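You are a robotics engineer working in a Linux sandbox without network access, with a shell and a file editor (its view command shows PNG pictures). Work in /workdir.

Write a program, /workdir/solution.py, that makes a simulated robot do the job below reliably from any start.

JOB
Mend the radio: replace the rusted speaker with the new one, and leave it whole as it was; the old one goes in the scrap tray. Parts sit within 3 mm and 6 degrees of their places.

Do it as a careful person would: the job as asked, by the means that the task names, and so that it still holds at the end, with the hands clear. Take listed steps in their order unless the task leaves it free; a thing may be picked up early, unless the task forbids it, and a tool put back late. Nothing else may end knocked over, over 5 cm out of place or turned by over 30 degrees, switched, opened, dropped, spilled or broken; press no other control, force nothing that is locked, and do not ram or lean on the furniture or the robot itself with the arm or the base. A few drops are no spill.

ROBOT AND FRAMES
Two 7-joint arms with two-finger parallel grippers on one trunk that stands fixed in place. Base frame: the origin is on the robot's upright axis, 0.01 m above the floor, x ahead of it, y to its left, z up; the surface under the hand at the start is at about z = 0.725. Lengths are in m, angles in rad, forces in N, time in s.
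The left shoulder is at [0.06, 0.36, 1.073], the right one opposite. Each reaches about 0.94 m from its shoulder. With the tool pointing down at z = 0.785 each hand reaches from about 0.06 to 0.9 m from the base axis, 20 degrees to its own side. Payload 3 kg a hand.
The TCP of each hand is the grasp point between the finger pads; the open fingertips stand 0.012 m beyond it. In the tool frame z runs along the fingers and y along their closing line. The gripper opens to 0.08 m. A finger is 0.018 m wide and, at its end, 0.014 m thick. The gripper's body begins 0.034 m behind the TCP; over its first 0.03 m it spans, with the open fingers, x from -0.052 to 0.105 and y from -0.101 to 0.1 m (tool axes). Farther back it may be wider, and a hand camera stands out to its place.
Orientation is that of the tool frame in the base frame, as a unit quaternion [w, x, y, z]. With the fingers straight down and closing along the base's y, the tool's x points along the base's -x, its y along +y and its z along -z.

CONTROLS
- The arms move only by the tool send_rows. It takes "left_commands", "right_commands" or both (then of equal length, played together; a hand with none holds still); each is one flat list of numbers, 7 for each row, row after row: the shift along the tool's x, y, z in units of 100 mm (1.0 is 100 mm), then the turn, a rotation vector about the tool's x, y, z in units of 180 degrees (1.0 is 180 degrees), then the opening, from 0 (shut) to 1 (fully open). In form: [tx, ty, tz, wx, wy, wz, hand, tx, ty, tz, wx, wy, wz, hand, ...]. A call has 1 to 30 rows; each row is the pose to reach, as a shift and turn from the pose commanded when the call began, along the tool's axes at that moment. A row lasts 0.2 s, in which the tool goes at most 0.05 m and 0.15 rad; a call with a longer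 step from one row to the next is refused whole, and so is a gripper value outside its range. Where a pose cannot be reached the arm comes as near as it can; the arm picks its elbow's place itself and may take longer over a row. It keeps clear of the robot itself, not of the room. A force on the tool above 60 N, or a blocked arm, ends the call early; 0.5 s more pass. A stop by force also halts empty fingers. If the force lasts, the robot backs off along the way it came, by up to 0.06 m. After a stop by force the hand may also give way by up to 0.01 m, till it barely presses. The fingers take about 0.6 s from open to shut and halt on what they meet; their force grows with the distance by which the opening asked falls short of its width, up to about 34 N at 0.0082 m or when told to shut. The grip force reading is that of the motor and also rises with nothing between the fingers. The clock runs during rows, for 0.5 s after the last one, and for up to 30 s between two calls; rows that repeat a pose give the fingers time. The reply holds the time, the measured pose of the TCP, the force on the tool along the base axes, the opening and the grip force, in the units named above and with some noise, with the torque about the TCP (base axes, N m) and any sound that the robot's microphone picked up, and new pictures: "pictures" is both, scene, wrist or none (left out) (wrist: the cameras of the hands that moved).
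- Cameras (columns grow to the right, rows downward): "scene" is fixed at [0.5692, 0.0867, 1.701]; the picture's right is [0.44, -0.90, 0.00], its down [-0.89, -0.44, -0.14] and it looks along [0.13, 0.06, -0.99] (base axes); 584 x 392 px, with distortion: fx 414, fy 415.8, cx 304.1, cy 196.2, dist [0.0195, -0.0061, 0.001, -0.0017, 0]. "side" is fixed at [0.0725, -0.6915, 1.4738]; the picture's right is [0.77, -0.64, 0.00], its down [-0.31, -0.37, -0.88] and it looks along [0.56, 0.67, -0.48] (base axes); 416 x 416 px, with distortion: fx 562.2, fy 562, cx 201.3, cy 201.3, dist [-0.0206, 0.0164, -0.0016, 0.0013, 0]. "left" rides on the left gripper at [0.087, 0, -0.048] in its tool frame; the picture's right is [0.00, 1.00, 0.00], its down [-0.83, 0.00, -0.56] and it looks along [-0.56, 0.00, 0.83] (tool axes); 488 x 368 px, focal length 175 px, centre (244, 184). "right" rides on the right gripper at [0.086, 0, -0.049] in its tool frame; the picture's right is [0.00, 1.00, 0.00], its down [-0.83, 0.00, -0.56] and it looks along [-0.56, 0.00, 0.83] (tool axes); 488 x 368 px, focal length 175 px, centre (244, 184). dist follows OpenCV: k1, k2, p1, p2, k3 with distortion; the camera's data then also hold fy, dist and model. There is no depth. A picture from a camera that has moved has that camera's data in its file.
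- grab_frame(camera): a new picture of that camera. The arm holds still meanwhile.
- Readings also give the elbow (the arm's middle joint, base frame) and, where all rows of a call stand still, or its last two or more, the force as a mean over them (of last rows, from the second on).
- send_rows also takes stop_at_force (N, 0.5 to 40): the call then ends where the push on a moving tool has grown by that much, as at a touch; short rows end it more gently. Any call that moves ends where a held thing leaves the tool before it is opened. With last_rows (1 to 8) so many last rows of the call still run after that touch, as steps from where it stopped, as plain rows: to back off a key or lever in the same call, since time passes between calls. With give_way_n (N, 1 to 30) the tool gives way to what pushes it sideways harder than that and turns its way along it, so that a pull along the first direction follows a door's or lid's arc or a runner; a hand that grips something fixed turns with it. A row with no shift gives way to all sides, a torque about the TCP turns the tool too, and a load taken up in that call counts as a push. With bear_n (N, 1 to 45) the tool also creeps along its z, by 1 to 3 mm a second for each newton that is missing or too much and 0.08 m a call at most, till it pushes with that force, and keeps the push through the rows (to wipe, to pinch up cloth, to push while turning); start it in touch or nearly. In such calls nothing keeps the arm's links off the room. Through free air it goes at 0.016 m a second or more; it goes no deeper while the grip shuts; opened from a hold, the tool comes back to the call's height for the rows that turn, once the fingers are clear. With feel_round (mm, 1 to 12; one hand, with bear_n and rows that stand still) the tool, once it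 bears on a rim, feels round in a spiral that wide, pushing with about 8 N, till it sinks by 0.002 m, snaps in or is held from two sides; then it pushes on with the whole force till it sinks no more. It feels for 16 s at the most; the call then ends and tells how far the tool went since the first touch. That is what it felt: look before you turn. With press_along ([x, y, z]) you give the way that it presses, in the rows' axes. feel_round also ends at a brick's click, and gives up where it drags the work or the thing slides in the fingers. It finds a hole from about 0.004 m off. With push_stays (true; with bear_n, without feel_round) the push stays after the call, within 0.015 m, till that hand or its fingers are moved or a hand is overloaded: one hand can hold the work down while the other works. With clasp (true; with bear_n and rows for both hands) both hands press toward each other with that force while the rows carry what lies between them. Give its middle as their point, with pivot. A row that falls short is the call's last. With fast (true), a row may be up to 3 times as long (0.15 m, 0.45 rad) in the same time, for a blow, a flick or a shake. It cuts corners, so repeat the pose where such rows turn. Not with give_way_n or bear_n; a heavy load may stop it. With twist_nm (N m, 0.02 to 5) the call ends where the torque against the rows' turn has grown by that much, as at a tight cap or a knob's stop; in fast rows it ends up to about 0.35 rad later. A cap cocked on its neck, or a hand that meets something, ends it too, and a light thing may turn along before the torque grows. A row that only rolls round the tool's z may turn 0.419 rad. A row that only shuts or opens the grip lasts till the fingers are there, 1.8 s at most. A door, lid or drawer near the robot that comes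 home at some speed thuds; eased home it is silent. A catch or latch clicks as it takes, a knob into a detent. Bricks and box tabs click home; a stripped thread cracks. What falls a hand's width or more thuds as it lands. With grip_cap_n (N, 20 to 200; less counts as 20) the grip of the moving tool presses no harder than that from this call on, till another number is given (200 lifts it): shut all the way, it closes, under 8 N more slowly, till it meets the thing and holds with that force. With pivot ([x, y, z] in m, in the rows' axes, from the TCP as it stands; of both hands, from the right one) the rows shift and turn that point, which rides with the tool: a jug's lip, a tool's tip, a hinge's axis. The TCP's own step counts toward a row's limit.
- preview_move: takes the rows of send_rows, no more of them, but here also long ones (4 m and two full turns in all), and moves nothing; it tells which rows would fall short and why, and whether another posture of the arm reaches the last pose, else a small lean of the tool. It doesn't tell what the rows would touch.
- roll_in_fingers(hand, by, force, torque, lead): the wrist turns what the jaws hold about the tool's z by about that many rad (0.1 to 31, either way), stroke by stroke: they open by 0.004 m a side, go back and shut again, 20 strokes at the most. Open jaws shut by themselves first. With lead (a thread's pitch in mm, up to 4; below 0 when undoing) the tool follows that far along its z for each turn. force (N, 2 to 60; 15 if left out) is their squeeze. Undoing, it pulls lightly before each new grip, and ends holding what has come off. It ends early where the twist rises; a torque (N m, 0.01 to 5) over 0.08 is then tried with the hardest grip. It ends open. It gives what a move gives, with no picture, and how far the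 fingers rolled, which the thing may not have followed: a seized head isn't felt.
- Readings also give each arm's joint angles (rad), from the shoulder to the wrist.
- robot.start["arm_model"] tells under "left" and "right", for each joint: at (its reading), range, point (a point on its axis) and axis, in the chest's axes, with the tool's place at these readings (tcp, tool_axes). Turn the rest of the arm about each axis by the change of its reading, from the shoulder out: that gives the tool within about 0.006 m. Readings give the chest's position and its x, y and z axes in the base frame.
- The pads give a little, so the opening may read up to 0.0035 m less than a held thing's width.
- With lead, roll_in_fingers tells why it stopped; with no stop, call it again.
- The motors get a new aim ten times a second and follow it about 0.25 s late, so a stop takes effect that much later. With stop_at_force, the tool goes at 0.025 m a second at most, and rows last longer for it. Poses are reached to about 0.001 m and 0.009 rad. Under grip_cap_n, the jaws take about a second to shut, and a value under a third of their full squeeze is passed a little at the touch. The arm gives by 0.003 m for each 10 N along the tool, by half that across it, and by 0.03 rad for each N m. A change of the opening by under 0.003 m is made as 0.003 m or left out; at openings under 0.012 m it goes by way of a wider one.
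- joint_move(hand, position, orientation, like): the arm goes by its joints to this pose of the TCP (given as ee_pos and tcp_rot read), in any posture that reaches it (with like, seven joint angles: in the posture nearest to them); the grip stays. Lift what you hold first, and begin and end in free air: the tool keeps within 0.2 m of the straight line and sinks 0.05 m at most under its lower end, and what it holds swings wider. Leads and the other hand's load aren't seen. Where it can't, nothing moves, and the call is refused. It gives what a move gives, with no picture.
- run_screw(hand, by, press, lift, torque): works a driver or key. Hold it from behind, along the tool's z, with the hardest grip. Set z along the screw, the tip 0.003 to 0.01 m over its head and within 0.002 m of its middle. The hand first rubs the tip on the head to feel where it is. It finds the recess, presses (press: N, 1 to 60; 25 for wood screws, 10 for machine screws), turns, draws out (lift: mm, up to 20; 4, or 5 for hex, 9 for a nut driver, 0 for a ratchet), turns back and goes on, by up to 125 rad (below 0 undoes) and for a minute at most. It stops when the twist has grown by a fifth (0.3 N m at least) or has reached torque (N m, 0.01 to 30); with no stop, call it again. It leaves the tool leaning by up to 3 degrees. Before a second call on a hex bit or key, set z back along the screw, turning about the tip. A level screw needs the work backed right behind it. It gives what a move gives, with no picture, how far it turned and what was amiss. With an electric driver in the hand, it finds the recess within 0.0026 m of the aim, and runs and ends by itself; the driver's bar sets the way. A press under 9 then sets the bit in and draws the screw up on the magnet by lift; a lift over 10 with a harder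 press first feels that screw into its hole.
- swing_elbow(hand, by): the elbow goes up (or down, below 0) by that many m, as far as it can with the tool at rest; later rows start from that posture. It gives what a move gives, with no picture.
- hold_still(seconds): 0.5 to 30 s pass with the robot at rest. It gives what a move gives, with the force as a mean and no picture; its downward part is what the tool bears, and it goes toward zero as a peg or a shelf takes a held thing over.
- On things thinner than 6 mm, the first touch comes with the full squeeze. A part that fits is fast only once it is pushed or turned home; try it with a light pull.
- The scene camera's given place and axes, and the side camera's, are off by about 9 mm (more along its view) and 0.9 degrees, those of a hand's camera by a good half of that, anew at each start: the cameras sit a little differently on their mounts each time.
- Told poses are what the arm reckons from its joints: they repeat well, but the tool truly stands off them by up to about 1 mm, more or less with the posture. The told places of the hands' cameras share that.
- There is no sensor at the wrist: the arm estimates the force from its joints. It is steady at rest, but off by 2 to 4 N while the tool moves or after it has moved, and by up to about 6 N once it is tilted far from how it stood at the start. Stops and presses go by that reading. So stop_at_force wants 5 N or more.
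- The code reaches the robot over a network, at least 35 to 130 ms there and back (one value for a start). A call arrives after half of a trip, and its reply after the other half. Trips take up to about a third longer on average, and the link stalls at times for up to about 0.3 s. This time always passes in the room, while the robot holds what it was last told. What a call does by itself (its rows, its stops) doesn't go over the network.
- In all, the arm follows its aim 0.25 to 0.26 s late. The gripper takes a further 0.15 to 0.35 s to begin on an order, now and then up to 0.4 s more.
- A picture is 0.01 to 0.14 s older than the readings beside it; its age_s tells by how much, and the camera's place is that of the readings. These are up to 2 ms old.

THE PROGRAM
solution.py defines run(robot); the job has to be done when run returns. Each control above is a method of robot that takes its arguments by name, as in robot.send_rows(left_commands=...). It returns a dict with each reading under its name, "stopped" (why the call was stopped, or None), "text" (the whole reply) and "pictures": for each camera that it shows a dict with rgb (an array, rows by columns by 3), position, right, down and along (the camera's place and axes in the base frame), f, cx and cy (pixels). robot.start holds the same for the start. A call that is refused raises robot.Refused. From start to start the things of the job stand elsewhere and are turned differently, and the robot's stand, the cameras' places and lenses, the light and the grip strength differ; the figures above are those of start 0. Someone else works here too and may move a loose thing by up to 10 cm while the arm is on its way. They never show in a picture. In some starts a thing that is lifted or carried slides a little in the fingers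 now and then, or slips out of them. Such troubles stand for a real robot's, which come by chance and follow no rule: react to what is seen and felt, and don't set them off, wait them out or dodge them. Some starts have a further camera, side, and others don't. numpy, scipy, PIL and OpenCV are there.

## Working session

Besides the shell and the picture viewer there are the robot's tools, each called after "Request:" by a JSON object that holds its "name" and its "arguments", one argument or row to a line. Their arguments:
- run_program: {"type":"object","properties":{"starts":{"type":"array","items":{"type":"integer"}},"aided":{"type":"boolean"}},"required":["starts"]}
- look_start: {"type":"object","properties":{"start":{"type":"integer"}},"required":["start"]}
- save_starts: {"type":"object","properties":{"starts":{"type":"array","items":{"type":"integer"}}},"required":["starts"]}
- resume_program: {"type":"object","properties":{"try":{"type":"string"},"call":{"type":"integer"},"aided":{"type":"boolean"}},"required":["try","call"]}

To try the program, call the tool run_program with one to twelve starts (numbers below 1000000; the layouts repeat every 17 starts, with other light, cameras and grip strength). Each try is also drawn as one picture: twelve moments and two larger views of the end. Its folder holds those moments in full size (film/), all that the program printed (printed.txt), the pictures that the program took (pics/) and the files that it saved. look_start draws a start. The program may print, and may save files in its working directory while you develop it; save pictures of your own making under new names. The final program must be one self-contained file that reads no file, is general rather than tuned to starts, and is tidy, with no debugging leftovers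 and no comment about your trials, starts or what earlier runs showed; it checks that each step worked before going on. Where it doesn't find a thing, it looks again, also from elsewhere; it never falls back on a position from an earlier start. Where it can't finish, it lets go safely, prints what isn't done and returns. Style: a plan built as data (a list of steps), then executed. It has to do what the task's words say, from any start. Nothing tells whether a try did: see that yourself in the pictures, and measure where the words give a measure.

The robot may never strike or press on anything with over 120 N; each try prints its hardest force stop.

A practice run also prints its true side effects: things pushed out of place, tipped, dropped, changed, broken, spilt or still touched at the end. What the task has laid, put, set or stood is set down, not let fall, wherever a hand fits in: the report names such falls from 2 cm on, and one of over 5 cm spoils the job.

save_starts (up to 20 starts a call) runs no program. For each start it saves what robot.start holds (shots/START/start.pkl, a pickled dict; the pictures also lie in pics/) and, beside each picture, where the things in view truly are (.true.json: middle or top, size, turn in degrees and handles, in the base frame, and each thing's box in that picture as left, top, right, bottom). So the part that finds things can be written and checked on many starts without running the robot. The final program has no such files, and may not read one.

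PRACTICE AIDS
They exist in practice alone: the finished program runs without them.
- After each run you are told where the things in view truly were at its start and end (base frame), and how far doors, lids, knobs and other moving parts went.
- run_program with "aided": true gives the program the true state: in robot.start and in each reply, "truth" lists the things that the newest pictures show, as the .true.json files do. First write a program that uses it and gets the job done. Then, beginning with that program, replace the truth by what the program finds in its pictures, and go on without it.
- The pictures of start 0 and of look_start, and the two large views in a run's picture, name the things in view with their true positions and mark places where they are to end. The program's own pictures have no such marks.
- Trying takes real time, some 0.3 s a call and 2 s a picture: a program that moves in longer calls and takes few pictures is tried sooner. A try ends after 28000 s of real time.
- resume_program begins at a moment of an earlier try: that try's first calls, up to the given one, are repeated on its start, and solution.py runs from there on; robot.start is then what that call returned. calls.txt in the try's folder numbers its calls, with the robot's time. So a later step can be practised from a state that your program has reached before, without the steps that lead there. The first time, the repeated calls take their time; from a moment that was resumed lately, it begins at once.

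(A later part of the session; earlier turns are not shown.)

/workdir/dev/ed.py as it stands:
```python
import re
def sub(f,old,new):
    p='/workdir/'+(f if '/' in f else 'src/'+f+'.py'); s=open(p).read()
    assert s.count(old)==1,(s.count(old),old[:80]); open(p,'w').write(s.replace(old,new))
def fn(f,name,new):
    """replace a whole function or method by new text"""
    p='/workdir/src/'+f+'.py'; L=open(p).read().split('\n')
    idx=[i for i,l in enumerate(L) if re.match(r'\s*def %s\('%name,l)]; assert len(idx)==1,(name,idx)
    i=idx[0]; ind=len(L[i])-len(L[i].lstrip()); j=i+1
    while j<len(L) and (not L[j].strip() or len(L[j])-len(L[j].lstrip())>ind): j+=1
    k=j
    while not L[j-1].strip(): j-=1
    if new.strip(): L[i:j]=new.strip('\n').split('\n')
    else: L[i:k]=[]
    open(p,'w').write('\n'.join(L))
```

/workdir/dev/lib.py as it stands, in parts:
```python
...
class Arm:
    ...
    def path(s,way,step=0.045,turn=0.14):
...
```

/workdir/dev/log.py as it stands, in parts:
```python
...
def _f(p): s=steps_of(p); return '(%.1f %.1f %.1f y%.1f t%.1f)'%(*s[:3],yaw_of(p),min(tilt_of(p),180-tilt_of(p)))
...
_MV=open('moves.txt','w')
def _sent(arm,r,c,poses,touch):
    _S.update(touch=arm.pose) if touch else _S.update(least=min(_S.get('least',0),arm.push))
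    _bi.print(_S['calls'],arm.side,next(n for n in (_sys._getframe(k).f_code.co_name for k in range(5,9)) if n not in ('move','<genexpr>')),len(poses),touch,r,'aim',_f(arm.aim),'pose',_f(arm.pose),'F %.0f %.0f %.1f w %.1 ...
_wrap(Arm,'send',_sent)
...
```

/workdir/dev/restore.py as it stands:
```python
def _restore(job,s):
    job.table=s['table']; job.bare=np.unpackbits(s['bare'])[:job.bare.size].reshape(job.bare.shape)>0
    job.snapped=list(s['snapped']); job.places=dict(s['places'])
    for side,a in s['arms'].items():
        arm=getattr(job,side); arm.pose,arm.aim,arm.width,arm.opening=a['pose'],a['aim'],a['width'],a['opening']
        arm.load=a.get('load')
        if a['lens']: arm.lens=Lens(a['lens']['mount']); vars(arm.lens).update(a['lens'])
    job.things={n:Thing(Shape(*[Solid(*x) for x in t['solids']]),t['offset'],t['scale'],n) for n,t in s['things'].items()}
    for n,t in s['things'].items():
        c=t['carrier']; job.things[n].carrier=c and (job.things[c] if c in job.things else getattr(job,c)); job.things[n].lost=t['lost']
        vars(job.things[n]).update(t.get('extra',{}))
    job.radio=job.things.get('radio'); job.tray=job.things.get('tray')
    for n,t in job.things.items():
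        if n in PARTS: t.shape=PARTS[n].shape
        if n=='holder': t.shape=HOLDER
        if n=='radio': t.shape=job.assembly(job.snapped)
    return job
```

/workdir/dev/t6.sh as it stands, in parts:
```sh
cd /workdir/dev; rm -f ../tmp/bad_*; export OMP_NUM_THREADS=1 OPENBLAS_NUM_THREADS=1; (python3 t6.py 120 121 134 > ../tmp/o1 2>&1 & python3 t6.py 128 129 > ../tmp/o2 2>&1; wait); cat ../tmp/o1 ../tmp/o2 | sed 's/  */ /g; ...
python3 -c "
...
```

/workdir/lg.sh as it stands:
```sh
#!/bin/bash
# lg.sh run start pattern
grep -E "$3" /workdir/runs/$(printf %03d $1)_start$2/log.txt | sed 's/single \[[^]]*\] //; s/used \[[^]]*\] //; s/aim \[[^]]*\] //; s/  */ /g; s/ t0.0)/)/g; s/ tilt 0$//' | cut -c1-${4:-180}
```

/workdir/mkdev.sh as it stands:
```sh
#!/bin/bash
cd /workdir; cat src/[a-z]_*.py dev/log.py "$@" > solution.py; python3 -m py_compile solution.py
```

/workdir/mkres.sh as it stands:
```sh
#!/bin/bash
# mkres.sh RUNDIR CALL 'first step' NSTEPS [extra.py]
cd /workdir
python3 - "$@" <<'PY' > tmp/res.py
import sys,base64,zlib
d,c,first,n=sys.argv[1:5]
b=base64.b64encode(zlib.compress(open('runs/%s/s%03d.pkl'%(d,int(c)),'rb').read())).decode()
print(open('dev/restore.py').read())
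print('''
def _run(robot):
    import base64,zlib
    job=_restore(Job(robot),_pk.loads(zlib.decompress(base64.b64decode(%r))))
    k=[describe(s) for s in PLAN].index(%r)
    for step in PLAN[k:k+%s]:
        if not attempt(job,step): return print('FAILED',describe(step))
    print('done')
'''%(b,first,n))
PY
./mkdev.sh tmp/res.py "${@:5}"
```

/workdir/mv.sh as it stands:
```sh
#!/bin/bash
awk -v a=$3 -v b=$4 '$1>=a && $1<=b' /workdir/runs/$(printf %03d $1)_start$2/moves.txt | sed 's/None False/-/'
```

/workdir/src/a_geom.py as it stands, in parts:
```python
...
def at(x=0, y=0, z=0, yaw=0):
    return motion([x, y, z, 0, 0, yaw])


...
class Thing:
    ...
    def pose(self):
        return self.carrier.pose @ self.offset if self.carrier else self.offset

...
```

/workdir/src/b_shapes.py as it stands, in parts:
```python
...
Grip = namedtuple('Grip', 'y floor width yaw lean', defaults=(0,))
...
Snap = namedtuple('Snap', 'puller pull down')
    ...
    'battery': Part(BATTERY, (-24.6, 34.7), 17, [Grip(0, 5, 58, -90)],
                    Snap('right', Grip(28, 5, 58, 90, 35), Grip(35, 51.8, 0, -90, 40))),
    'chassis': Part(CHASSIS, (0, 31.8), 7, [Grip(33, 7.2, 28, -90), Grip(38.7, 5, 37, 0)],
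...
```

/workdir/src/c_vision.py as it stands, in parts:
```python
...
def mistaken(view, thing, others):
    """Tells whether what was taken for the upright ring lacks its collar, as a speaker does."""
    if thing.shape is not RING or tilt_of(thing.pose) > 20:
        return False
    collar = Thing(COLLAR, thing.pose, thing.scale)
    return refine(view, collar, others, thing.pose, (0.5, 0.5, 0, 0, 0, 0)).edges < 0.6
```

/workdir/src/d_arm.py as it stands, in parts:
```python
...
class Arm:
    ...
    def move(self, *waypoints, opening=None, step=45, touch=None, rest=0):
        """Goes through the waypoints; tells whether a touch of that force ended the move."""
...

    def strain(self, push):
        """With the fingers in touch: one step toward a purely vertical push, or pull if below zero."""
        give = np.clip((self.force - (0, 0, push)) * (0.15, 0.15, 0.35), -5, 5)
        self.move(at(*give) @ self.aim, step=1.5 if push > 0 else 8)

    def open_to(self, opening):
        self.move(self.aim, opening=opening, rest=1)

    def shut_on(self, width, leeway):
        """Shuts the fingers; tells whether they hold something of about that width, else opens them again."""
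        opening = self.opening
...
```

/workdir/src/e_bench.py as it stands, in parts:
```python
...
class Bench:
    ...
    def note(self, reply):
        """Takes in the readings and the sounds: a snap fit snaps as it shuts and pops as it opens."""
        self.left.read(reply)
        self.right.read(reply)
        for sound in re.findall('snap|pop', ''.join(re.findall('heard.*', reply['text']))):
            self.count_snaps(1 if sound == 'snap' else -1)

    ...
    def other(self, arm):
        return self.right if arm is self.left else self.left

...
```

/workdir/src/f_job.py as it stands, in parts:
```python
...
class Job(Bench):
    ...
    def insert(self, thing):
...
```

```bash
cd /workdir; sed -i 's/(0.5, 0.5, 0, 0, 0, 0)).edges < 0.6/(0.5, 0.5, 0, 0, 0, 0)).edges < 0.7/' src/c_vision.py; ./mv.sh 48 215 103 137; ./mv.sh 48 214 196 199;  ./mv.sh 48 214 209 212; ./mv.sh 48 214 222 225; grep -h 'passed its limit' runs/04[1-8]*/log.txt | cut -c1-130
```

```text
103 left rise 7 7 True aim (650.9 170.8 806.8 y-88.5 t40.0) pose (651.0 170.8 806.8 y-88.5 t39.8) F 0 -0 0.6 w 0.0 j -0.7 1.0 0.9
104 right poise 1 - aim (651.8 139.1 836.2 y91.6 t35.0) pose (651.9 139.0 836.6 y91.6 t34.9) F 1 -2 -0.9 w 73.1 j 0.2 1.0 0.5
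105 right poise 6 9 False aim (651.8 139.2 811.1 y91.6 t35.0) pose (652.0 139.1 811.2 y91.6 t34.9) F 1 -0 -0.3 w 73.1 j 0.2 1.0 0.5
106 right rise 6 7 False aim (651.9 139.1 795.9 y91.6 t34.9) pose (652.0 138.9 796.1 y91.6 t34.9) F 1 0 -1.1 w 73.1 j 0.2 1.0 0.5
107 right open_to 2 - aim (651.9 139.0 796.0 y91.6 t34.9) pose (651.9 138.9 796.2 y91.6 t34.9) F 1 -0 -0.7 w 56.5 j 0.2 1.0 0.5
108 left strain 4 - aim (650.9 170.8 801.8 y-88.5 t40.0) pose (651.0 170.7 806.7 y-88.6 t39.8) F -3 0 12.8 w 0.0 j -0.7 1.0 0.9
109 right strain 1 - aim (652.1 139.0 797.7 y91.6 t34.9) pose (652.0 138.9 796.2 y91.6 t34.9) F 3 1 -4.1 w 56.5 j 0.2 1.1 0.5
110 left strain 2 - aim (650.4 170.8 799.1 y-88.5 t40.0) pose (651.0 170.6 806.7 y-88.6 t39.8) F -6 0 21.0 w 0.0 j -0.7 1.0 0.9
111 right strain 1 - aim (652.7 139.2 800.2 y91.6 t34.9) pose (652.1 138.8 796.2 y91.6 t34.9) F 2 -0 -12.6 w 56.5 j 0.2 1.1 0.5
112 left strain 4 - aim (649.6 170.9 794.6 y-88.5 t40.0) pose (651.5 170.7 806.6 y-88.5 t39.9) F -3 -0 30.2 w 0.0 j -0.7 1.0 0.9
113 left strain 1 - aim (649.1 170.9 793.3 y-88.5 t40.0) pose (651.5 170.8 806.6 y-88.6 t39.9) F -4 -0 32.8 w 0.0 j -0.7 1.0 0.9
114 right strain 1 - aim (653.1 138.9 801.4 y91.6 t34.9) pose (652.6 138.9 796.0 y91.6 t34.9) F 4 -1 -18.9 w 56.5 j 0.3 1.1 0.5
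115 left strain 3 - aim (648.5 170.9 789.6 y-88.5 t40.0) pose (651.5 170.8 806.6 y-88.7 t40.0) F -4 -1 42.3 w 0.0 j -0.7 1.0 0.9
116 right strain 1 - aim (653.7 138.8 804.2 y91.6 t34.9) pose (652.6 139.0 796.0 y91.6 t34.9) F 4 -1 -23.7 w 56.5 j 0.3 1.1 0.5
117 left strain 2 - aim (647.9 170.8 786.9 y-88.5 t40.0) pose (651.5 170.9 806.5 y-88.7 t40.0) F -6 -1 50.4 w 0.0 j -0.7 1.0 0.9
118 right strain 1 - aim (654.4 138.7 807.0 y91.6 t34.9) pose (652.7 139.0 796.0 y91.4 t34.9) F 3 -1 -27.6 w 56.5 j 0.3 1.1 0.5
119 right strain 1 - aim (654.8 138.5 810.3 y91.6 t34.9) pose (652.7 139.0 796.1 y91.4 t35.0) F 7 3 -35.2 w 56.5 j 0.3 1.1 0.5
121 left strain 4 - aim (653.1 171.0 803.2 y-88.6 t40.0) pose (651.5 170.1 806.8 y-88.8 t40.1) F -5 0 15.3 w 0.3 j -0.7 1.0 0.9
122 right strain 1 - aim (653.7 140.3 799.9 y91.5 t34.9) pose (654.0 139.8 796.2 y91.3 t35.3) F 4 -1 -6.4 w 56.5 j 0.2 1.1 0.5
123 left strain 3 - aim (652.3 171.0 800.1 y-88.6 t40.0) pose (651.7 170.1 806.8 y-88.7 t40.1) F -5 -1 22.4 w 0.3 j -0.7 1.0 0.9
124 right strain 1 - aim (654.4 140.2 803.6 y91.5 t34.9) pose (653.9 139.8 796.4 y91.2 t35.2) F 7 1 -13.3 w 56.5 j 0.2 1.1 0.5
125 left strain 3 - aim (651.4 171.0 796.3 y-88.6 t40.0) pose (651.5 170.0 806.7 y-88.9 t40.1) F -4 -1 31.9 w 0.3 j -0.7 1.0 0.9
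126 right strain 1 - aim (655.3 140.2 807.3 y91.5 t34.9) pose (653.8 139.7 796.3 y91.1 t35.1) F 6 1 -18.6 w 56.5 j 0.3 1.1 0.5
127 left strain 3 - aim (650.7 170.8 792.7 y-88.6 t40.0) pose (651.4 170.0 806.7 y-88.8 t40.2) F -4 -1 39.3 w 0.3 j -0.7 1.0 0.9
128 left strain 1 - aim (650.0 170.6 791.5 y-88.6 t40.0) pose (651.4 170.0 806.7 y-89.0 t40.2) F -5 -1 44.5 w 0.3 j -0.7 1.0 0.9
129 right strain 1 - aim (656.3 140.4 811.1 y91.5 t34.9) pose (653.8 139.6 796.2 y91.1 t35.1) F 8 2 -25.8 w 56.5 j 0.3 1.1 0.5
130 left strain 2 - aim (649.1 170.5 788.8 y-88.6 t40.0) pose (651.3 169.9 806.7 y-88.9 t40.2) F -4 -2 49.2 w 0.3 j -0.7 1.0 0.9
131 left strain 1 - aim (648.5 170.2 787.5 y-88.6 t40.0) pose (651.2 169.9 806.6 y-88.9 t40.2) F -3 -2 54.1 w 0.3 j -0.7 1.0 0.9
132 right strain 1 - aim (657.4 140.6 815.3 y91.5 t34.9) pose (653.7 139.6 796.3 y91.1 t34.8) F 6 2 -31.9 w 56.5 j 0.3 1.1 0.5
133 right strain 1 - aim (657.7 140.6 819.8 y91.5 t34.9) pose (656.5 140.0 819.9 y91.5 t34.8) F 1 -1 -3.1 w 56.5 j 0.2 1.0 0.5
134 right pull_off 2 - aim (652.0 138.8 819.9 y91.5 t34.9) pose (652.1 138.6 820.0 y91.4 t34.8) F 1 -1 -1.7 w 56.5 j 0.2 1.0 0.5
135 left pull_off 10 - aim (650.1 193.4 834.0 y-88.5 t40.0) pose (649.6 193.6 832.6 y-88.7 t40.1) F -0 -1 -0.7 w 0.0 j -0.8 0.9 1.0
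136 left stand_by 10 - aim (619.8 480.2 960.2 y-44.9 t0.1) pose (619.4 480.6 960.1 y-44.8 t0.3) F 0 -1 0.6 w 0.0 j -0.8 0.3 0.6
137 right rise 3 - aim (652.0 138.7 827.9 y91.5 t34.9) pose (652.2 138.5 827.7 y91.4 t34.8) F 0 -2 -3.3 w 56.5 j 0.2 1.0 0.5
196 left settle 1 - aim (658.0 99.5 757.0 y-2.9 t0.0) pose (658.1 99.8 756.9 y-2.9 t0.1) F 1 0 -0.5 w 30.2 j 0.2 0.8 0.2
198 left rise 4 7 True aim (658.0 99.5 752.8 y-2.9 t0.0) pose (658.5 99.6 752.8 y-2.9 t0.2) F 2 1 1.7 w 30.2 j 0.2 0.8 0.2
199 left rise 9 - aim (657.9 99.7 832.7 y-2.9 t0.1) pose (657.6 100.0 832.6 y-2.9 t0.3) F 1 0 -2.3 w 30.2 j 0.2 0.7 0.3
209 left poise 12 9 False aim (658.6 99.5 757.1 y-2.9 t0.0) pose (658.5 99.4 757.2 y-3.0 t0.1) F 0 -1 0.1 w 29.9 j 0.2 0.8 0.2
211 left rise 4 7 True aim (658.6 99.5 752.6 y-2.9 t0.0) pose (659.2 99.5 752.6 y-3.0 t0.1) F 1 -1 1.7 w 29.9 j 0.2 0.8 0.2
212 left rise 8 - aim (658.4 99.5 832.6 y-2.9 t0.1) pose (657.7 99.5 832.5 y-3.0 t0.1) F 2 -1 -2.0 w 29.9 j 0.2 0.6 0.2
222 left poise 12 9 False aim (658.6 98.0 757.1 y-2.9 t0.0) pose (658.7 98.2 757.0 y-2.9 t0.2) F 0 1 0.8 w 30.2 j 0.2 0.8 0.2
224 left rise 4 7 False aim (658.7 98.1 746.9 y-2.9 t0.1) pose (658.9 98.3 747.2 y-2.9 t0.2) F -1 1 0.8 w 30.2 j 0.2 0.8 0.2
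225 left open_to 2 - aim (658.7 98.2 746.7 y-2.9 t0.1) pose (658.7 98.4 746.2 y-2.9 t0.2) F 0 0 1.6 w 27.4 j 0.2 0.8 0.2
  31       text: ['heard: pop', 'stopped in row 2 (right hand): the force on the tool passed its limit at 60 N (the readings are f
  31  !! take out chassis: stopped in row 2 (right hand): the force on the tool passed its limit at 60 N (the readings are from af
  28       text: ['heard: pop', 'stopped in row 1 (right hand): the force on the tool passed its limit at 70 N (the readings are f
 120       text: ['stopped in row 1 (left hand): the force on the tool passed its limit at 84 N (the readings are from after the s
```

```bash
cd /workdir; ./mkdev.sh; echo ok
```

```text
ok
```

Request:
{"name": "run_program", "arguments": {
  "starts": [208,209,211,212,216,217],
  "aided": true
}}

```text
start 208: the program ran to its end; ended at 786 s after 475 calls; force stops 1, the hardest at 111 N; side effects: none; picture: runs/049_start208/film.png
truly, at the start (base frame, m): new speaker middle [0.659, 0.029, 0.749], turned -80.0 degrees; radio chassis middle [0.808, 0.168, 0.793], turned -96.0 degrees; flat battery pack middle [0.805, 0.143, 0.794], turned -96.0 degrees; belt clip middle [0.811, 0.203, 0.809], turned -96.0 degrees; scrap tray top [0.73, 0.397, 0.747], turned -96.0 degrees; log book middle [0.584, -0.302, 0.751], turned -92.0 degrees; scrap tray middle [0.73, 0.397, 0.754], turned -96.0 degrees
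truly, at the end (base frame, m): new speaker middle [0.805, 0.136, 0.76], turned -87.0 degrees; radio chassis middle [0.808, 0.167, 0.793], turned -96.0 degrees; flat battery pack middle [0.805, 0.143, 0.794], turned -96.0 degrees; belt clip middle [0.811, 0.203, 0.809], turned -96.0 degrees; rusted speaker middle [0.729, 0.399, 0.753], turned -91.0 degrees; scrap tray top [0.73, 0.397, 0.747], turned -96.0 degrees; scrap tray middle [0.73, 0.397, 0.754], turned -96.0 degrees; yellow t-shirt middle [0.759, -0.45, 0.747], its own corners (two of the hem, then the upper outer ends) [[0.998, -0.194, 0.744], [0.947, -0.689, 0.744], [0.598, -0.802, 0.745], [0.936, -0.169, 0.745]], the middle of its top edge [0.884, -0.55, 0.748], 61% lying open; log book middle [0.584, -0.302, 0.751], turned -92.0 degrees; radio housing middle [0.812, 0.221, 0.78], turned -96.0 degrees
[269] lower_into ring False touch at [ 0.4   0.09  8.79  0.24 -0.03  0.21]
[364] put in battery: the load slipped in the left hand
[434] lower_into radio False touch at [-0.16  0.19  1.93 -0.29 -0.    0.1 ]
[440] lower_into radio False touch at [ 0.33 -0.78  4.44 -1.25 -0.11 -0.31]
[460] lower_into radio False touch at [ 0.32 -0.77  3.61 -1.23  0.1  -0.13]
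[475] The radio is mended.
calls 475 pics 87 sim 786 real 667

start 209: the program ran to its end; ended at 784 s after 441 calls; force stops 0; side effects: none; picture: runs/049_start209/film.png
truly, at the start (base frame, m): new speaker middle [0.68, -0.02, 0.74], turned -125.0 degrees; radio chassis middle [0.784, 0.223, 0.783], turned -93.0 degrees; flat battery pack middle [0.783, 0.198, 0.785], turned -93.0 degrees; belt clip middle [0.785, 0.258, 0.799], turned -93.0 degrees; scrap tray top [0.693, 0.447, 0.737], turned -93.0 degrees; log book middle [0.588, -0.259, 0.742], turned -89.0 degrees; scrap tray middle [0.693, 0.447, 0.744], turned -93.0 degrees
truly, at the end (base frame, m): new speaker middle [0.782, 0.194, 0.751], turned -124.0 degrees; radio chassis middle [0.784, 0.223, 0.783], turned -93.0 degrees; flat battery pack middle [0.783, 0.198, 0.785], turned -93.0 degrees; belt clip middle [0.786, 0.258, 0.799], turned -93.0 degrees; rusted speaker middle [0.693, 0.45, 0.744], turned -90.0 degrees; scrap tray top [0.693, 0.447, 0.737], turned -93.0 degrees; scrap tray middle [0.693, 0.447, 0.744], turned -93.0 degrees; yellow t-shirt middle [0.771, -0.396, 0.738], its own corners (two of the hem, then the upper outer ends) [[0.994, -0.127, 0.735], [0.972, -0.624, 0.735], [0.631, -0.758, 0.736], [0.932, -0.106, 0.736]], the middle of its top edge [0.901, -0.49, 0.739], 61% lying open; log book middle [0.588, -0.259, 0.742], turned -89.0 degrees; radio housing middle [0.785, 0.276, 0.771], turned -93.0 degrees; torch middle [0.771, -0.748, 0.777], turned -93.0 degrees; earpiece case middle [0.852, -0.741, 0.745], turned -93.0 degrees
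[441] The radio is mended.
calls 441 pics 80 sim 784 real 643

start 211: the program ran to its end; ended at 646 s after 386 calls; force stops 0; side effects: none; picture: runs/049_start211/film.png
truly, at the start (base frame, m): new speaker middle [0.752, -0.012, 0.747], turned -73.0 degrees; radio chassis middle [0.812, 0.209, 0.792], turned -92.0 degrees; flat battery pack middle [0.811, 0.183, 0.793], turned -92.0 degrees; belt clip middle [0.813, 0.246, 0.809], turned -92.0 degrees; scrap tray top [0.719, 0.432, 0.744], turned -92.0 degrees; scrap tray middle [0.719, 0.432, 0.751], turned -92.0 degrees; log book middle [0.62, -0.275, 0.748], turned -88.0 degrees; radio housing middle [0.812, 0.265, 0.779], turned -92.0 degrees
truly, at the end (base frame, m): new speaker middle [0.811, 0.177, 0.758], turned -75.0 degrees; radio chassis middle [0.812, 0.209, 0.792], turned -92.0 degrees; flat battery pack middle [0.811, 0.184, 0.793], turned -92.0 degrees; belt clip middle [0.813, 0.246, 0.809], turned -92.0 degrees; rusted speaker middle [0.718, 0.433, 0.751], turned -90.0 degrees; scrap tray top [0.719, 0.432, 0.744], turned -92.0 degrees; scrap tray middle [0.719, 0.432, 0.751], turned -92.0 degrees; log book middle [0.62, -0.275, 0.748], turned -88.0 degrees; yellow t-shirt middle [0.806, -0.41, 0.745], its own corners (two of the hem, then the upper outer ends) [[1.026, -0.139, 0.742], [1.009, -0.636, 0.742], [0.669, -0.773, 0.743], [0.963, -0.118, 0.743]], the middle of its top edge [0.936, -0.502, 0.746], 61% lying open; radio housing middle [0.812, 0.265, 0.779], turned -92.0 degrees; torch middle [0.809, -0.761, 0.788], turned -92.0 degrees; earpiece case middle [0.889, -0.754, 0.753], turned -92.0 degrees
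[386] The radio is mended.
calls 386 pics 75 sim 646 real 512

start 212: the program ran to its end; ended at 619 s after 377 calls; force stops 0; side effects: none; picture: runs/049_start212/film.png
truly, at the start (base frame, m): new speaker middle [0.626, -0.054, 0.75], turned -77.0 degrees; radio chassis middle [0.792, 0.16, 0.793], turned -97.0 degrees; flat battery pack middle [0.79, 0.135, 0.794], turned -97.0 degrees; belt clip middle [0.797, 0.195, 0.809], turned -97.0 degrees; scrap tray top [0.718, 0.39, 0.747], turned -97.0 degrees; scrap tray middle [0.718, 0.39, 0.754], turned -97.0 degrees; log book middle [0.562, -0.307, 0.752], turned -93.0 degrees; radio housing middle [0.797, 0.213, 0.781], turned -97.0 degrees
truly, at the end (base frame, m): new speaker middle [0.79, 0.13, 0.761], turned -77.0 degrees; radio chassis middle [0.793, 0.16, 0.793], turned -96.0 degrees; flat battery pack middle [0.79, 0.136, 0.794], turned -97.0 degrees; belt clip middle [0.797, 0.195, 0.809], turned -96.0 degrees; rusted speaker middle [0.715, 0.396, 0.754], turned -89.0 degrees; scrap tray top [0.718, 0.39, 0.747], turned -97.0 degrees; yellow t-shirt middle [0.736, -0.457, 0.748], its own corners (two of the hem, then the upper outer ends) [[0.977, -0.204, 0.745], [0.92, -0.698, 0.745], [0.57, -0.807, 0.747], [0.916, -0.178, 0.747]], the middle of its top edge [0.859, -0.559, 0.749], 61% lying open; scrap tray middle [0.718, 0.39, 0.754], turned -97.0 degrees; log book middle [0.562, -0.307, 0.752], turned -93.0 degrees; radio housing middle [0.798, 0.213, 0.781], turned -96.0 degrees
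[366] lower_into radio False touch at [-0.1  -1.12  3.97 -1.38  0.09 -0.34]
[377] The radio is mended.
calls 377 pics 73 sim 619 real 521

start 216: the program ran to its end; ended at 704 s after 415 calls; force stops 0; side effects: none; picture: runs/049_start216/film.png
truly, at the start (base frame, m): new speaker middle [0.651, 0.037, 0.742], turned -125.0 degrees; radio chassis middle [0.79, 0.207, 0.787], turned -92.0 degrees; flat battery pack middle [0.789, 0.181, 0.789], turned -92.0 degrees; belt clip middle [0.791, 0.245, 0.805], turned -92.0 degrees; scrap tray top [0.698, 0.431, 0.739], turned -92.0 degrees; scrap tray middle [0.698, 0.431, 0.746], turned -92.0 degrees; radio housing middle [0.791, 0.263, 0.775], turned -92.0 degrees; log book middle [0.599, -0.277, 0.744], turned -88.0 degrees
truly, at the end (base frame, m): new speaker middle [0.789, 0.176, 0.754], turned -125.0 degrees; radio chassis middle [0.79, 0.207, 0.787], turned -92.0 degrees; flat battery pack middle [0.789, 0.181, 0.789], turned -92.0 degrees; belt clip middle [0.792, 0.245, 0.805], turned -92.0 degrees; rusted speaker middle [0.697, 0.435, 0.746], turned -90.0 degrees; scrap tray top [0.698, 0.43, 0.739], turned -92.0 degrees; scrap tray middle [0.698, 0.43, 0.746], turned -92.0 degrees; yellow t-shirt middle [0.784, -0.412, 0.74], its own corners (two of the hem, then the upper outer ends) [[1.004, -0.14, 0.737], [0.988, -0.638, 0.737], [0.648, -0.775, 0.738], [0.941, -0.12, 0.738]], the middle of its top edge [0.915, -0.504, 0.741], 61% lying open; log book middle [0.599, -0.277, 0.744], turned -88.0 degrees; radio housing middle [0.791, 0.263, 0.775], turned -92.0 degrees; torch middle [0.788, -0.763, 0.784], turned -92.0 degrees; earpiece case middle [0.868, -0.756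, 0.747], turned -92.0 degrees
[415] The radio is mended.
calls 415 pics 75 sim 704 real 587

start 217: the program ran to its end; ended at 703 s after 399 calls; force stops 0; side effects: none; picture: runs/049_start217/film.png
truly, at the start (base frame, m): new speaker middle [0.861, -0.049, 0.738], turned -109.0 degrees; radio chassis middle [0.822, 0.173, 0.782], turned -96.0 degrees; flat battery pack middle [0.819, 0.148, 0.784], turned -96.0 degrees; belt clip middle [0.826, 0.21, 0.8], turned -96.0 degrees; scrap tray top [0.746, 0.403, 0.735], turned -96.0 degrees; log book middle [0.595, -0.295, 0.74], turned -92.0 degrees; scrap tray middle [0.746, 0.403, 0.742], turned -96.0 degrees
truly, at the end (base frame, m): new speaker middle [0.82, 0.141, 0.749], turned -112.0 degrees; radio chassis middle [0.822, 0.173, 0.782], turned -96.0 degrees; flat battery pack middle [0.82, 0.147, 0.784], turned -96.0 degrees; belt clip middle [0.826, 0.209, 0.8], turned -96.0 degrees; rusted speaker middle [0.744, 0.405, 0.742], turned -90.0 degrees; scrap tray top [0.746, 0.402, 0.735], turned -96.0 degrees; scrap tray middle [0.746, 0.402, 0.742], turned -96.0 degrees; yellow t-shirt middle [0.77, -0.444, 0.735], its own corners (two of the hem, then the upper outer ends) [[1.01, -0.19, 0.732], [0.956, -0.684, 0.732], [0.606, -0.796, 0.734], [0.948, -0.164, 0.734]], the middle of its top edge [0.893, -0.545, 0.737], 61% lying open; log book middle [0.595, -0.295, 0.74], turned -92.0 degrees; radio housing middle [0.827, 0.228, 0.77], turned -96.0 degrees
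[399] The radio is mended.
calls 399 pics 75 sim 703 real 581
```

```bash
cd /workdir; ./lg.sh 49 208 '.' 200 | sed -n '/radio to holder/,$p'; ./mv.sh 49 208 428 475; grep -h 'STEP clear' runs/049*/log.txt
```

```text
 420 == STEP radio to holder t=703 real 577 cpu 31 rss 554 336
 422 track v78 radio True (682.8 86.1 743.2 y-7.7) joint [-0.05 0.48 -0.14] e0.45 c0.59 e0.84 c0.70 TRUE d[-0.3 -0.4 1. ] yaw-0.7
 424 settle left 0 [ 0.21 0.48 0.13 0.24 -0.1 -0.19] spare 135
 425 still v79 radio True e0.82 c0.77 TRUE d[-0.3 -0.4 1. ] yaw-0.7
 427 grasp radio left (42, 23, 64, -90, 0) dw -0.3 off [-0.04 0.11 -0.11]
 430 held v80 radio wide [ 0.27 -0.62 0.38] e0.69 c0.27 e0.67 c0.31 TRUE d[-0.1 0.6 1.7] yaw-0.4
 432 settle left 0 [-0.33 0.02 -0.39 -0.19 0.28 0.19] spare 39
 434 !! lower_into radio False touch at [-0.16 0.19 1.93 -0.29 -0. 0.1 ]
 436 held v81 radio wide [0.04 0.01 0.14] e0.67 c0.24 e0.67 c0.23 TRUE d[ 0.2 -0.2 1.6] yaw-1.1 tilt 1
 438 settle left 0 [-0.08 0.01 -0.61 -0.06 0.18 0.09] spare 39
 440 !! lower_into radio False touch at [ 0.33 -0.78 4.44 -1.25 -0.11 -0.31]
 442 let_go radio (684.2 136.5 743.2 y-6.1) held at [-0.04 0.33 0.13 0.53 -0.01 -0.06] push -3.1
 446 track v82 radio True (684.4 135.5 743.2 y-5.8) joint [ 0.31 -0.94 0.23] e0.79 c0.67 e0.78 c0.70 TRUE d[-0.4 -0.8 1. ] yaw-0.8
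 448 track v83 radio True (684.5 135.6 743.2 y-5.7) joint [0. 0.11 0.13] e0.86 c0.75 e0.86 c0.74 TRUE d[-0.6 -0.7 1. ] yaw-0.7
 450 settle left 0 [ 0.54 0.22 0.03 0.32 -0.18 -0.2 ] spare 151
 451 still v84 radio True e0.82 c0.72 TRUE d[-0.6 -0.7 1. ] yaw-0.7
 453 grasp radio left (42, 23, 64, -90, 0) dw -0.3 off [ 0.06 0.47 -0.31]
 456 held v85 radio wide [ 0.43 -0.23 0.85] e0.65 c0.21 e0.66 c0.20 TRUE d[0.8 0.1 1.4] yaw-0.0
 458 settle left 0 [-0.2 -0.06 -0.61 -0.04 -0.09 0.11] spare 39
 460 !! lower_into radio False touch at [ 0.32 -0.77 3.61 -1.23 0.1 -0.13]
 462 held v86 radio wide [0.15 0.08 0.23] e0.68 c0.38 e0.68 c0.38 TRUE d[-0. -0.1 1.2] yaw-0.2 tilt 1
 468 settle left 4 [-0.16 -0.16 0.26 -0.18 -0.09 -0.22] spare 39
 469 lower_into radio True touch at [ 0.61 0.57 0.88 0.24 -0.02 -0.05]
 469 let_go radio (807.3 167.3 751.2 y-6.1) held at [ 0.61 0.57 0.88 0.24 -0.02 -0.05] push -0.9
 474 track v87 radio True (807.4 167.0 751.2 y-6.1) joint [ 0.09 -0.3 0. ] e0.71 c0.85 e0.84 c0.84 TRUE d[-0.3 -0.4 1. ] yaw-0.1
 474 == STEP clear hands t=783 real 666 cpu 34 rss 599 329
 475 !! The radio is mended.
428 left rise 4 - aim (688.3 128.2 791.3 y-97.8 t0.1) pose (688.2 128.6 791.2 y-97.9 t0.2) F 2 -1 -4.9 w 64.3 j -0.0 0.8 0.4
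429 left travel 12 - aim (811.9 209.6 813.0 y-96.1 t0.2) pose (812.1 209.9 812.3 y-96.2 t0.3) F 2 -2 -4.2 w 64.3 j -0.0 1.1 0.4
431 left lower_into 1 - aim (812.0 209.1 812.6 y-95.8 t4.2) pose (812.1 208.8 812.2 y-95.7 t4.4) F 0 -2 -5.2 w 64.3 j -0.1 1.1 0.4
432 left lower_into 2 7 False aim (811.9 209.3 804.7 y-95.8 t4.3) pose (811.9 209.5 804.4 y-95.7 t4.5) F 1 -0 -4.4 w 64.3 j -0.1 1.1 0.4
433 left lower_into 8 7 True aim (811.9 209.2 788.4 y-95.8 t0.8) pose (811.7 209.6 788.4 y-95.8 t0.5) F 1 -0 -4.9 w 64.3 j -0.0 1.1 0.4
434 left rise 6 - aim (811.7 209.5 813.4 y-95.8 t0.7) pose (811.4 210.1 813.1 y-95.8 t0.5) F 0 -2 -4.4 w 64.3 j -0.0 1.1 0.4
435 left travel 4 - aim (812.0 209.2 812.6 y-95.8 t0.2) pose (812.4 209.1 812.3 y-95.8 t0.3) F 1 -2 -4.0 w 64.3 j -0.0 1.1 0.4
437 left lower_into 1 - aim (811.7 209.1 812.9 y-95.8 t4.3) pose (811.1 208.8 813.1 y-95.8 t4.4) F 1 -1 -5.2 w 64.3 j -0.1 1.1 0.4
438 left lower_into 3 7 False aim (811.9 209.2 804.6 y-95.8 t4.3) pose (811.9 209.2 804.2 y-95.8 t4.5) F 1 -1 -4.1 w 64.3 j -0.1 1.1 0.4
439 left lower_into 8 7 True aim (811.9 209.2 790.2 y-95.8 t1.3) pose (812.4 209.1 790.2 y-96.2 t1.5) F 1 0 -1.6 w 64.3 j -0.0 1.1 0.4
440 left rise 6 - aim (811.8 209.1 815.0 y-95.8 t1.1) pose (811.7 208.9 814.3 y-95.7 t0.8) F 1 0 -4.6 w 64.3 j -0.0 1.1 0.4
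441 left travel 11 - aim (688.6 178.2 794.4 y-95.9 t0.2) pose (688.8 179.0 793.7 y-95.9 t0.0) F 1 -1 -5.2 w 64.3 j -0.1 0.8 0.4
442 left rise 6 7 True aim (688.6 178.2 779.2 y-95.9 t0.2) pose (688.8 178.4 779.2 y-95.9 t0.3) F 2 -1 -3.1 w 64.3 j -0.1 0.8 0.4
443 left open_to 2 - aim (688.7 178.3 779.2 y-95.9 t0.1) pose (688.8 178.4 779.2 y-95.9 t0.3) F 1 -0 -0.6 w 80.0 j -0.1 0.8 0.4
444 left advance 6 - aim (688.6 178.3 824.2 y-95.9 t0.1) pose (688.4 178.1 824.1 y-95.9 t0.3) F 2 -0 -1.2 w 80.0 j -0.1 0.7 0.4
445 left open_to 2 - aim (688.6 178.2 824.1 y-95.9 t0.1) pose (688.5 178.1 824.1 y-95.9 t0.3) F 2 -0 -1.2 w 0.0 j -0.1 0.7 0.4
447 left travel 4 - aim (688.7 177.7 849.5 y-95.9 t0.1) pose (688.6 177.8 849.8 y-95.9 t0.4) F 1 -0 -0.7 w 79.4 j -0.1 0.7 0.4
449 left poise 1 - aim (688.6 177.8 849.5 y-95.8 t0.1) pose (688.6 177.8 849.6 y-95.9 t0.4) F 1 -0 -0.9 w 79.4 j -0.1 0.7 0.4
450 left poise 6 9 False aim (688.6 177.7 823.6 y-95.8 t0.1) pose (688.4 177.3 823.6 y-95.9 t0.4) F 1 -2 0.5 w 79.4 j -0.1 0.7 0.4
452 left rise 15 7 False aim (688.6 177.6 779.4 y-95.8 t0.2) pose (688.5 177.6 779.5 y-95.9 t0.4) F 2 -1 0.4 w 79.4 j -0.1 0.8 0.4
453 left open_to 2 - aim (688.5 177.7 779.3 y-95.8 t0.1) pose (688.2 177.8 779.1 y-95.8 t0.4) F 1 -2 1.9 w 64.3 j -0.1 0.8 0.4
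454 left rise 4 - aim (688.6 177.9 791.2 y-95.8 t0.0) pose (688.8 178.4 790.8 y-95.7 t0.3) F 1 1 -5.1 w 64.3 j -0.1 0.8 0.4
455 left travel 11 - aim (811.8 209.6 813.1 y-96.0 t0.4) pose (811.7 210.2 813.1 y-95.8 t0.5) F 0 0 -5.6 w 64.3 j -0.0 1.1 0.4
457 left lower_into 1 - aim (811.6 209.0 813.0 y-95.8 t5.0) pose (811.5 208.9 813.1 y-95.8 t5.0) F 1 -0 -4.8 w 64.3 j -0.1 1.1 0.4
458 left lower_into 3 7 False aim (811.6 209.1 804.7 y-95.8 t4.9) pose (811.7 209.2 804.3 y-95.8 t4.9) F 3 -1 -5.4 w 64.3 j -0.1 1.1 0.4
459 left lower_into 8 7 True aim (811.6 209.1 789.5 y-95.9 t1.7) pose (812.1 209.0 789.5 y-96.0 t2.2) F 0 -0 -3.1 w 64.3 j -0.0 1.1 0.4
460 left rise 6 - aim (811.8 209.1 814.6 y-95.9 t1.7) pose (812.1 209.3 814.5 y-96.0 t1.6) F 0 -1 -4.4 w 64.3 j -0.0 1.1 0.4
461 left travel 4 - aim (811.7 209.0 812.9 y-95.9 t0.9) pose (811.9 208.9 813.0 y-96.0 t0.8) F 1 -1 -3.3 w 64.3 j -0.0 1.1 0.4
463 left lower_into 1 - aim (811.8 209.7 813.0 y-95.9 t5.1) pose (812.1 209.4 813.1 y-95.9 t4.9) F 1 -1 -5.0 w 64.3 j -0.1 1.1 0.4
464 left lower_into 3 7 False aim (811.5 209.4 804.8 y-95.9 t5.1) pose (811.1 208.5 804.4 y-95.9 t4.9) F 2 -2 -3.9 w 64.3 j -0.1 1.1 0.4
465 left settle 1 - aim (811.5 209.5 804.9 y-95.9 t5.1) pose (811.1 208.6 804.6 y-95.9 t4.9) F 2 -2 -3.9 w 64.3 j -0.1 1.1 0.4
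466 left settle 1 - aim (811.6 209.9 805.0 y-95.7 t5.2) pose (811.2 209.9 805.1 y-95.4 t5.2) F 1 -0 -3.8 w 64.3 j -0.1 1.1 0.4
467 left settle 1 - aim (811.5 209.9 805.0 y-95.7 t5.2) pose (811.1 209.9 805.0 y-95.4 t5.2) F 0 -0 -3.7 w 64.3 j -0.1 1.1 0.4
468 left settle 1 - aim (811.8 209.9 805.0 y-95.9 t5.1) pose (811.9 210.0 805.2 y-96.1 t5.0) F 1 1 -2.5 w 64.3 j -0.1 1.1 0.4
469 left lower_into 8 7 False aim (811.9 209.7 786.5 y-95.9 t1.1) pose (812.3 209.3 787.9 y-95.9 t0.9) F 1 0 -0.9 w 64.3 j -0.0 1.1 0.3
470 left open_to 2 - aim (812.0 209.9 786.8 y-95.9 t1.1) pose (812.4 210.4 787.7 y-95.8 t1.3) F 2 -2 -0.6 w 80.0 j -0.0 1.1 0.3
471 left advance 6 - aim (812.2 210.9 831.6 y-95.9 t1.2) pose (812.2 211.3 831.0 y-95.8 t1.3) F -0 2 -0.5 w 80.0 j -0.0 1.0 0.4
472 left open_to 2 - aim (812.2 211.0 831.3 y-95.9 t1.2) pose (812.1 211.3 830.8 y-95.8 t1.3) F -0 2 -0.1 w 0.0 j -0.0 1.0 0.4
473 left travel 15 - aim (815.9 166.4 851.0 y-6.1 t0.1) pose (815.8 166.7 850.6 y-6.3 t0.2) F 0 -1 2.0 w 79.8 j 0.2 1.0 0.1
475 left stand_by 10 - aim (619.8 480.2 963.1 y-45.1 t0.1) pose (619.5 480.7 962.7 y-45.2 t0.5) F 3 -2 1.9 w 79.8 j -0.3 0.2 0.1
 474  == STEP clear hands t=783 real 666 cpu 34 rss 599 329
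 440  == STEP clear hands t=782 real 641 cpu 30 rss 566 348
 385  == STEP clear hands t=643 real 510 cpu 28 rss 566 348
 376  == STEP clear hands t=616 real 520 cpu 26 rss 544 324
 414  == STEP clear hands t=702 real 586 cpu 29 rss 540 332
 398  == STEP clear hands t=699 real 579 cpu 30 rss 580 402
```

```bash
cd /workdir; grep -n 'text:' runs/049_start208/log.txt | cut -c1-220; grep -n -i -E '111|limit|stop' runs/049_start208/calls.txt | head; head -5 runs/049_start208/calls.txt; grep STEP runs/049_start208/log.txt
```

```text
39:  82       text: ['heard: pop']
50: 120       text: ['heard: pop', 'stopped in row 1 (left hand): the force on the tool passed its limit at 111 N (the readings are from after the stop); the commanded pose is now the measured one']
60: 157       text: ['heard: pop']
165: 354       text: ['heard: snap']
172: 364      text: ['stopped in row 7 (left hand): the held thing left the tool; the commanded pose is now the measured one']
192: 396       text: ['heard: snap']
208: 419       text: ['heard: snap']
67:67 111.0 s grab_frame
111:111 193.6 s send_rows
1 2.5 s send_rows
2 2.6 s grab_frame
3 3.4 s grab_frame
4 6.9 s send_rows
5 7.0 s grab_frame
   0  == STEP survey t=0 real 0 cpu 0 rss 86 87
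  31  == STEP choose places t=49 real 40 cpu 9 rss 506 318
  31  == STEP make handy new speaker t=49 real 41 cpu 10 rss 554 318
  45  == STEP radio to work place t=76 real 59 cpu 11 rss 554 285
  59  == STEP measure again t=100 real 81 cpu 11 rss 554 321
  67  == STEP take out clip t=111 real 89 cpu 13 rss 554 321
  92  == STEP take out battery t=160 real 137 cpu 14 rss 554 297
 130  == STEP take out chassis t=220 real 194 cpu 15 rss 554 298
 168  == STEP take out can t=289 real 259 cpu 15 rss 554 319
 182  == STEP take out board t=311 real 277 cpu 16 rss 554 329
 197  == STEP take out ring t=338 real 296 cpu 17 rss 554 326
 214  == STEP scrap old speaker t=369 real 319 cpu 18 rss 554 326
 232  == STEP put in new speaker t=398 real 339 cpu 18 rss 554 326
 253  == STEP put in ring t=426 real 360 cpu 19 rss 554 361
 279  == STEP put in board t=468 real 394 cpu 21 rss 554 372
 302  == STEP put in can t=503 real 422 cpu 22 rss 554 332
 321  == STEP put in chassis t=530 real 445 cpu 24 rss 554 325
 355  == STEP put in battery t=586 real 488 cpu 25 rss 554 389
 397  == STEP put in clip t=662 real 544 cpu 29 rss 554 403
 420  == STEP radio to holder t=703 real 577 cpu 31 rss 554 336
 474  == STEP clear hands t=783 real 666 cpu 34 rss 599 329
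```

```bash
cd /workdir; ./mv.sh 49 208 96 124; grep -h 'POP' runs/04[89]*/log.txt | awk '{print $3,$4}' | sort -k1,1 -k2,2n | tr '\n' ';'
```

```text
96 left travel 4 - aim (687.9 130.3 851.6 y-96.0 t40.0) pose (687.7 130.4 852.1 y-96.2 t40.0) F -2 0 -0.3 w 0.0 j -0.5 0.9 0.9
97 right travel 17 - aim (685.0 98.8 839.0 y84.0 t34.9) pose (685.7 98.7 838.4 y84.0 t34.7) F 1 -1 -1.1 w 73.9 j 0.2 0.9 0.5
98 left touch_down 7 9 False aim (688.0 130.2 819.6 y-95.9 t40.0) pose (688.2 130.0 819.8 y-95.7 t40.0) F -1 -2 1.6 w 0.0 j -0.5 1.0 0.8
99 left rise 6 7 True aim (688.0 130.2 810.0 y-95.9 t40.0) pose (688.3 130.8 810.0 y-95.7 t40.0) F -1 1 -0.4 w 0.0 j -0.5 1.0 0.8
100 right poise 1 - aim (684.9 98.6 838.8 y84.0 t34.9) pose (685.6 98.1 838.2 y84.0 t34.7) F 0 -1 -0.5 w 73.9 j 0.2 0.9 0.5
101 right poise 5 9 False aim (684.8 98.6 814.7 y84.1 t34.9) pose (685.1 98.1 814.6 y84.1 t34.7) F -0 -0 0.0 w 73.9 j 0.2 1.0 0.5
102 right rise 6 7 False aim (684.9 98.4 799.3 y84.1 t34.8) pose (685.1 98.0 799.4 y84.1 t34.7) F -0 -1 1.2 w 73.9 j 0.2 1.0 0.5
103 right open_to 2 - aim (685.0 98.3 799.3 y84.1 t34.8) pose (685.4 98.1 799.5 y84.0 t34.7) F -1 -0 3.9 w 57.3 j 0.2 1.0 0.5
104 left strain 4 - aim (687.8 130.3 805.0 y-95.9 t40.0) pose (688.3 130.8 809.9 y-95.7 t40.1) F -5 1 12.0 w 0.0 j -0.5 1.0 0.8
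105 left strain 2 - aim (687.1 130.6 803.6 y-95.9 t40.0) pose (688.4 130.8 809.9 y-95.7 t40.1) F -2 0 13.7 w 0.0 j -0.5 1.0 0.8
106 right strain 1 - aim (685.2 98.3 801.2 y84.0 t34.8) pose (685.4 98.1 799.5 y84.0 t34.7) F 2 2 -1.3 w 57.3 j 0.2 1.0 0.5
107 left strain 3 - aim (686.8 130.6 800.2 y-95.9 t40.0) pose (688.4 130.8 809.8 y-95.7 t40.1) F -5 1 23.5 w 0.0 j -0.5 1.0 0.8
108 right strain 1 - aim (685.6 98.5 802.3 y84.0 t34.8) pose (685.4 98.1 799.5 y84.0 t34.7) F 3 0 -5.0 w 57.3 j 0.2 1.0 0.5
109 left strain 2 - aim (686.0 130.8 798.1 y-95.9 t40.0) pose (688.4 130.8 809.8 y-95.7 t40.1) F -4 0 27.7 w 0.0 j -0.5 1.0 0.8
110 right strain 1 - aim (686.1 98.5 805.1 y84.0 t34.8) pose (685.4 98.1 799.5 y84.0 t34.7) F 2 -0 -10.9 w 57.3 j 0.2 1.0 0.5
111 left strain 3 - aim (685.3 130.8 794.5 y-95.9 t40.0) pose (688.3 130.8 809.8 y-95.7 t40.2) F -4 -0 34.1 w 0.0 j -0.5 1.0 0.8
112 left strain 2 - aim (684.8 130.8 793.0 y-95.9 t40.0) pose (688.3 130.8 809.8 y-95.8 t40.3) F -5 0 38.7 w 0.0 j -0.5 1.0 0.8
113 right strain 1 - aim (686.5 98.5 807.8 y84.0 t34.8) pose (685.3 98.1 799.5 y84.1 t34.6) F 5 1 -17.0 w 57.3 j 0.2 1.0 0.5
114 left strain 2 - aim (683.9 130.8 790.2 y-95.9 t40.0) pose (688.3 130.8 809.7 y-95.7 t40.2) F -4 -0 45.4 w 0.0 j -0.5 1.0 0.8
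115 right strain 1 - aim (687.3 98.6 810.9 y84.0 t34.8) pose (685.3 98.1 799.5 y83.9 t34.6) F 5 1 -22.0 w 57.3 j 0.2 1.0 0.5
116 left strain 2 - aim (683.2 130.7 787.7 y-95.9 t40.0) pose (688.2 130.8 809.7 y-95.9 t40.3) F -3 -1 49.0 w 0.0 j -0.5 1.0 0.8
117 left strain 1 - aim (682.8 130.6 786.3 y-95.9 t40.0) pose (688.2 130.8 809.7 y-95.9 t40.3) F -4 1 52.2 w 0.0 j -0.5 1.0 0.8
118 right strain 1 - aim (688.1 98.9 814.1 y84.0 t34.8) pose (685.3 98.1 799.5 y83.9 t34.6) F 5 2 -27.7 w 57.3 j 0.2 1.0 0.5
119 right strain 1 - aim (688.9 99.1 817.6 y84.0 t34.8) pose (685.4 98.2 799.8 y84.0 t34.4) F 1 -2 -33.2 w 57.3 j 0.2 1.0 0.5
121 right pull_off 1 - aim (685.6 98.2 801.7 y83.9 t34.7) pose (686.1 98.3 800.4 y83.9 t34.8) F 3 2 -0.5 w 57.3 j 0.2 1.0 0.5
122 left pull_off 7 - aim (690.2 153.0 838.1 y-95.9 t40.1) pose (690.0 153.7 837.8 y-95.7 t40.2) F -0 0 0.1 w 0.0 j -0.6 0.9 0.9
123 left stand_by 10 - aim (620.0 480.0 963.0 y-45.0 t0.0) pose (619.9 480.0 962.7 y-45.0 t0.1) F 1 -2 -0.3 w 0.0 j -0.7 0.2 0.5
124 right rise 7 - aim (685.3 97.9 829.4 y84.0 t34.7) pose (684.5 97.2 828.0 y84.0 t34.7) F -0 -0 -3.0 w 57.3 j 0.2 1.0 0.5
battery -35.2;battery -33.2;battery -29.8;battery -29.0;battery -19.6;battery -17.1;battery -15.6;battery -13.9;battery -10.8;battery -10.2;battery -8.8;battery -8.2;battery -7.8;battery -7.4;battery -4.8;battery -4.2;battery -3.8;chassis -36.3;chassis -29.9;chassis -29.1;chassis -28.8;chassis -28.2;chassis -27.5;chassis -25.6;chassis -14.9;chassis -11.3;chassis -11.1;chassis -10.6;chassis -6.8;chassis -4.9;chassis -2.5;chassis -0.9;chassis -0.9;chassis -0.6;clip -29.9;clip -13.3;clip -13.1;clip -12.7;clip -11.0;clip -5.9;clip -4.6;clip -3.9;clip -3.1;clip -2.1;clip -1.7;clip -1.5;clip -1.0;clip -0.9;clip -0.9;clip -0.8;clip -0.2;
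```

```bash
cd /workdir; cat > tmp/e.py <<'EOF'
import sys; sys.path.insert(0,'/workdir/dev')
from ed import *
fn('d_arm','strain','''
    def strain(self, push):
        """With the fingers in touch: one step toward a push downward, or a pull if below zero.

        It leans a little with the fingers, so that the table's friction helps against tipping.
        """
        wanted = push * np.append(-0.18 * self.pose[:2, 2], 1)
        give = np.clip((self.force - wanted) * (0.15, 0.15, 0.35), -5, 5)
        self.move(at(*give) @ self.aim, step=1.5 if push > 0 else 8)
''')
sub('b_shapes',"Snap('right', Grip(28, 5, 58, 90, 35), Grip(35, 51.8, 0, -90, 40))","Snap('right', Grip(35, 4.2, 58, 90, 44), Grip(35, 51.8, 0, -90, 40))")
sub('dev/log.py',"""'j %.1f %.1f %.1f'%tuple(arm.joints[:3]),file""","""*(['| %s F %.0f %.0f %.0f'%(_f(o.pose),*o.force)] if norm(o.force)>9 else []),'j %.1f %.1f %.1f'%tuple(arm.joints[:3]),file""")
sub('dev/log.py',"def _sent(arm,r,c,poses,touch):\n","def _sent(arm,r,c,poses,touch):\n    o=arm.note.__self__.other(arm)\n")
EOF
python3 tmp/e.py; ./mkres.sh 049_start208 92 'take out battery' 1
```

```text
(no output)
```

Request:
{"name": "resume_program", "arguments": {
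  "try": "049_start208",
  "call": 92,
  "aided": true
}}

```text
start 208: the program ran to its end; ended at 225 s after 35 calls; force stops 0; side effects: mend case was pushed out of place; picture: runs/050_start208/film.png
truly, at the start (base frame, m): new speaker middle [0.659, 0.029, 0.749], turned -80.0 degrees; radio chassis middle [0.808, 0.168, 0.793], turned -96.0 degrees; flat battery pack middle [0.805, 0.143, 0.794], turned -96.0 degrees; belt clip middle [0.811, 0.203, 0.809], turned -96.0 degrees; scrap tray top [0.73, 0.397, 0.747], turned -96.0 degrees; log book middle [0.584, -0.302, 0.751], turned -92.0 degrees; scrap tray middle [0.73, 0.397, 0.754], turned -96.0 degrees
truly, at the end (base frame, m): new speaker middle [0.645, 0.305, 0.749], turned -80.0 degrees; radio chassis middle [0.685, 0.096, 0.784], turned -96.0 degrees; flat battery pack middle [0.62, -0.061, 0.751], turned -96.0 degrees; belt clip middle [0.637, 0.418, 0.749], turned -96.0 degrees; scrap tray top [0.73, 0.397, 0.747], turned -96.0 degrees; radio housing middle [0.689, 0.15, 0.772], turned -96.0 degrees; log book middle [0.584, -0.302, 0.751], turned -92.0 degrees; yellow t-shirt middle [0.759, -0.45, 0.747], its own corners (two of the hem, then the upper outer ends) [[0.998, -0.194, 0.744], [0.947, -0.689, 0.744], [0.598, -0.802, 0.745], [0.936, -0.169, 0.745]], the middle of its top edge [0.884, -0.55, 0.748], 61% lying open
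[35] done
calls 35 pics 3 sim 225 real 54
```

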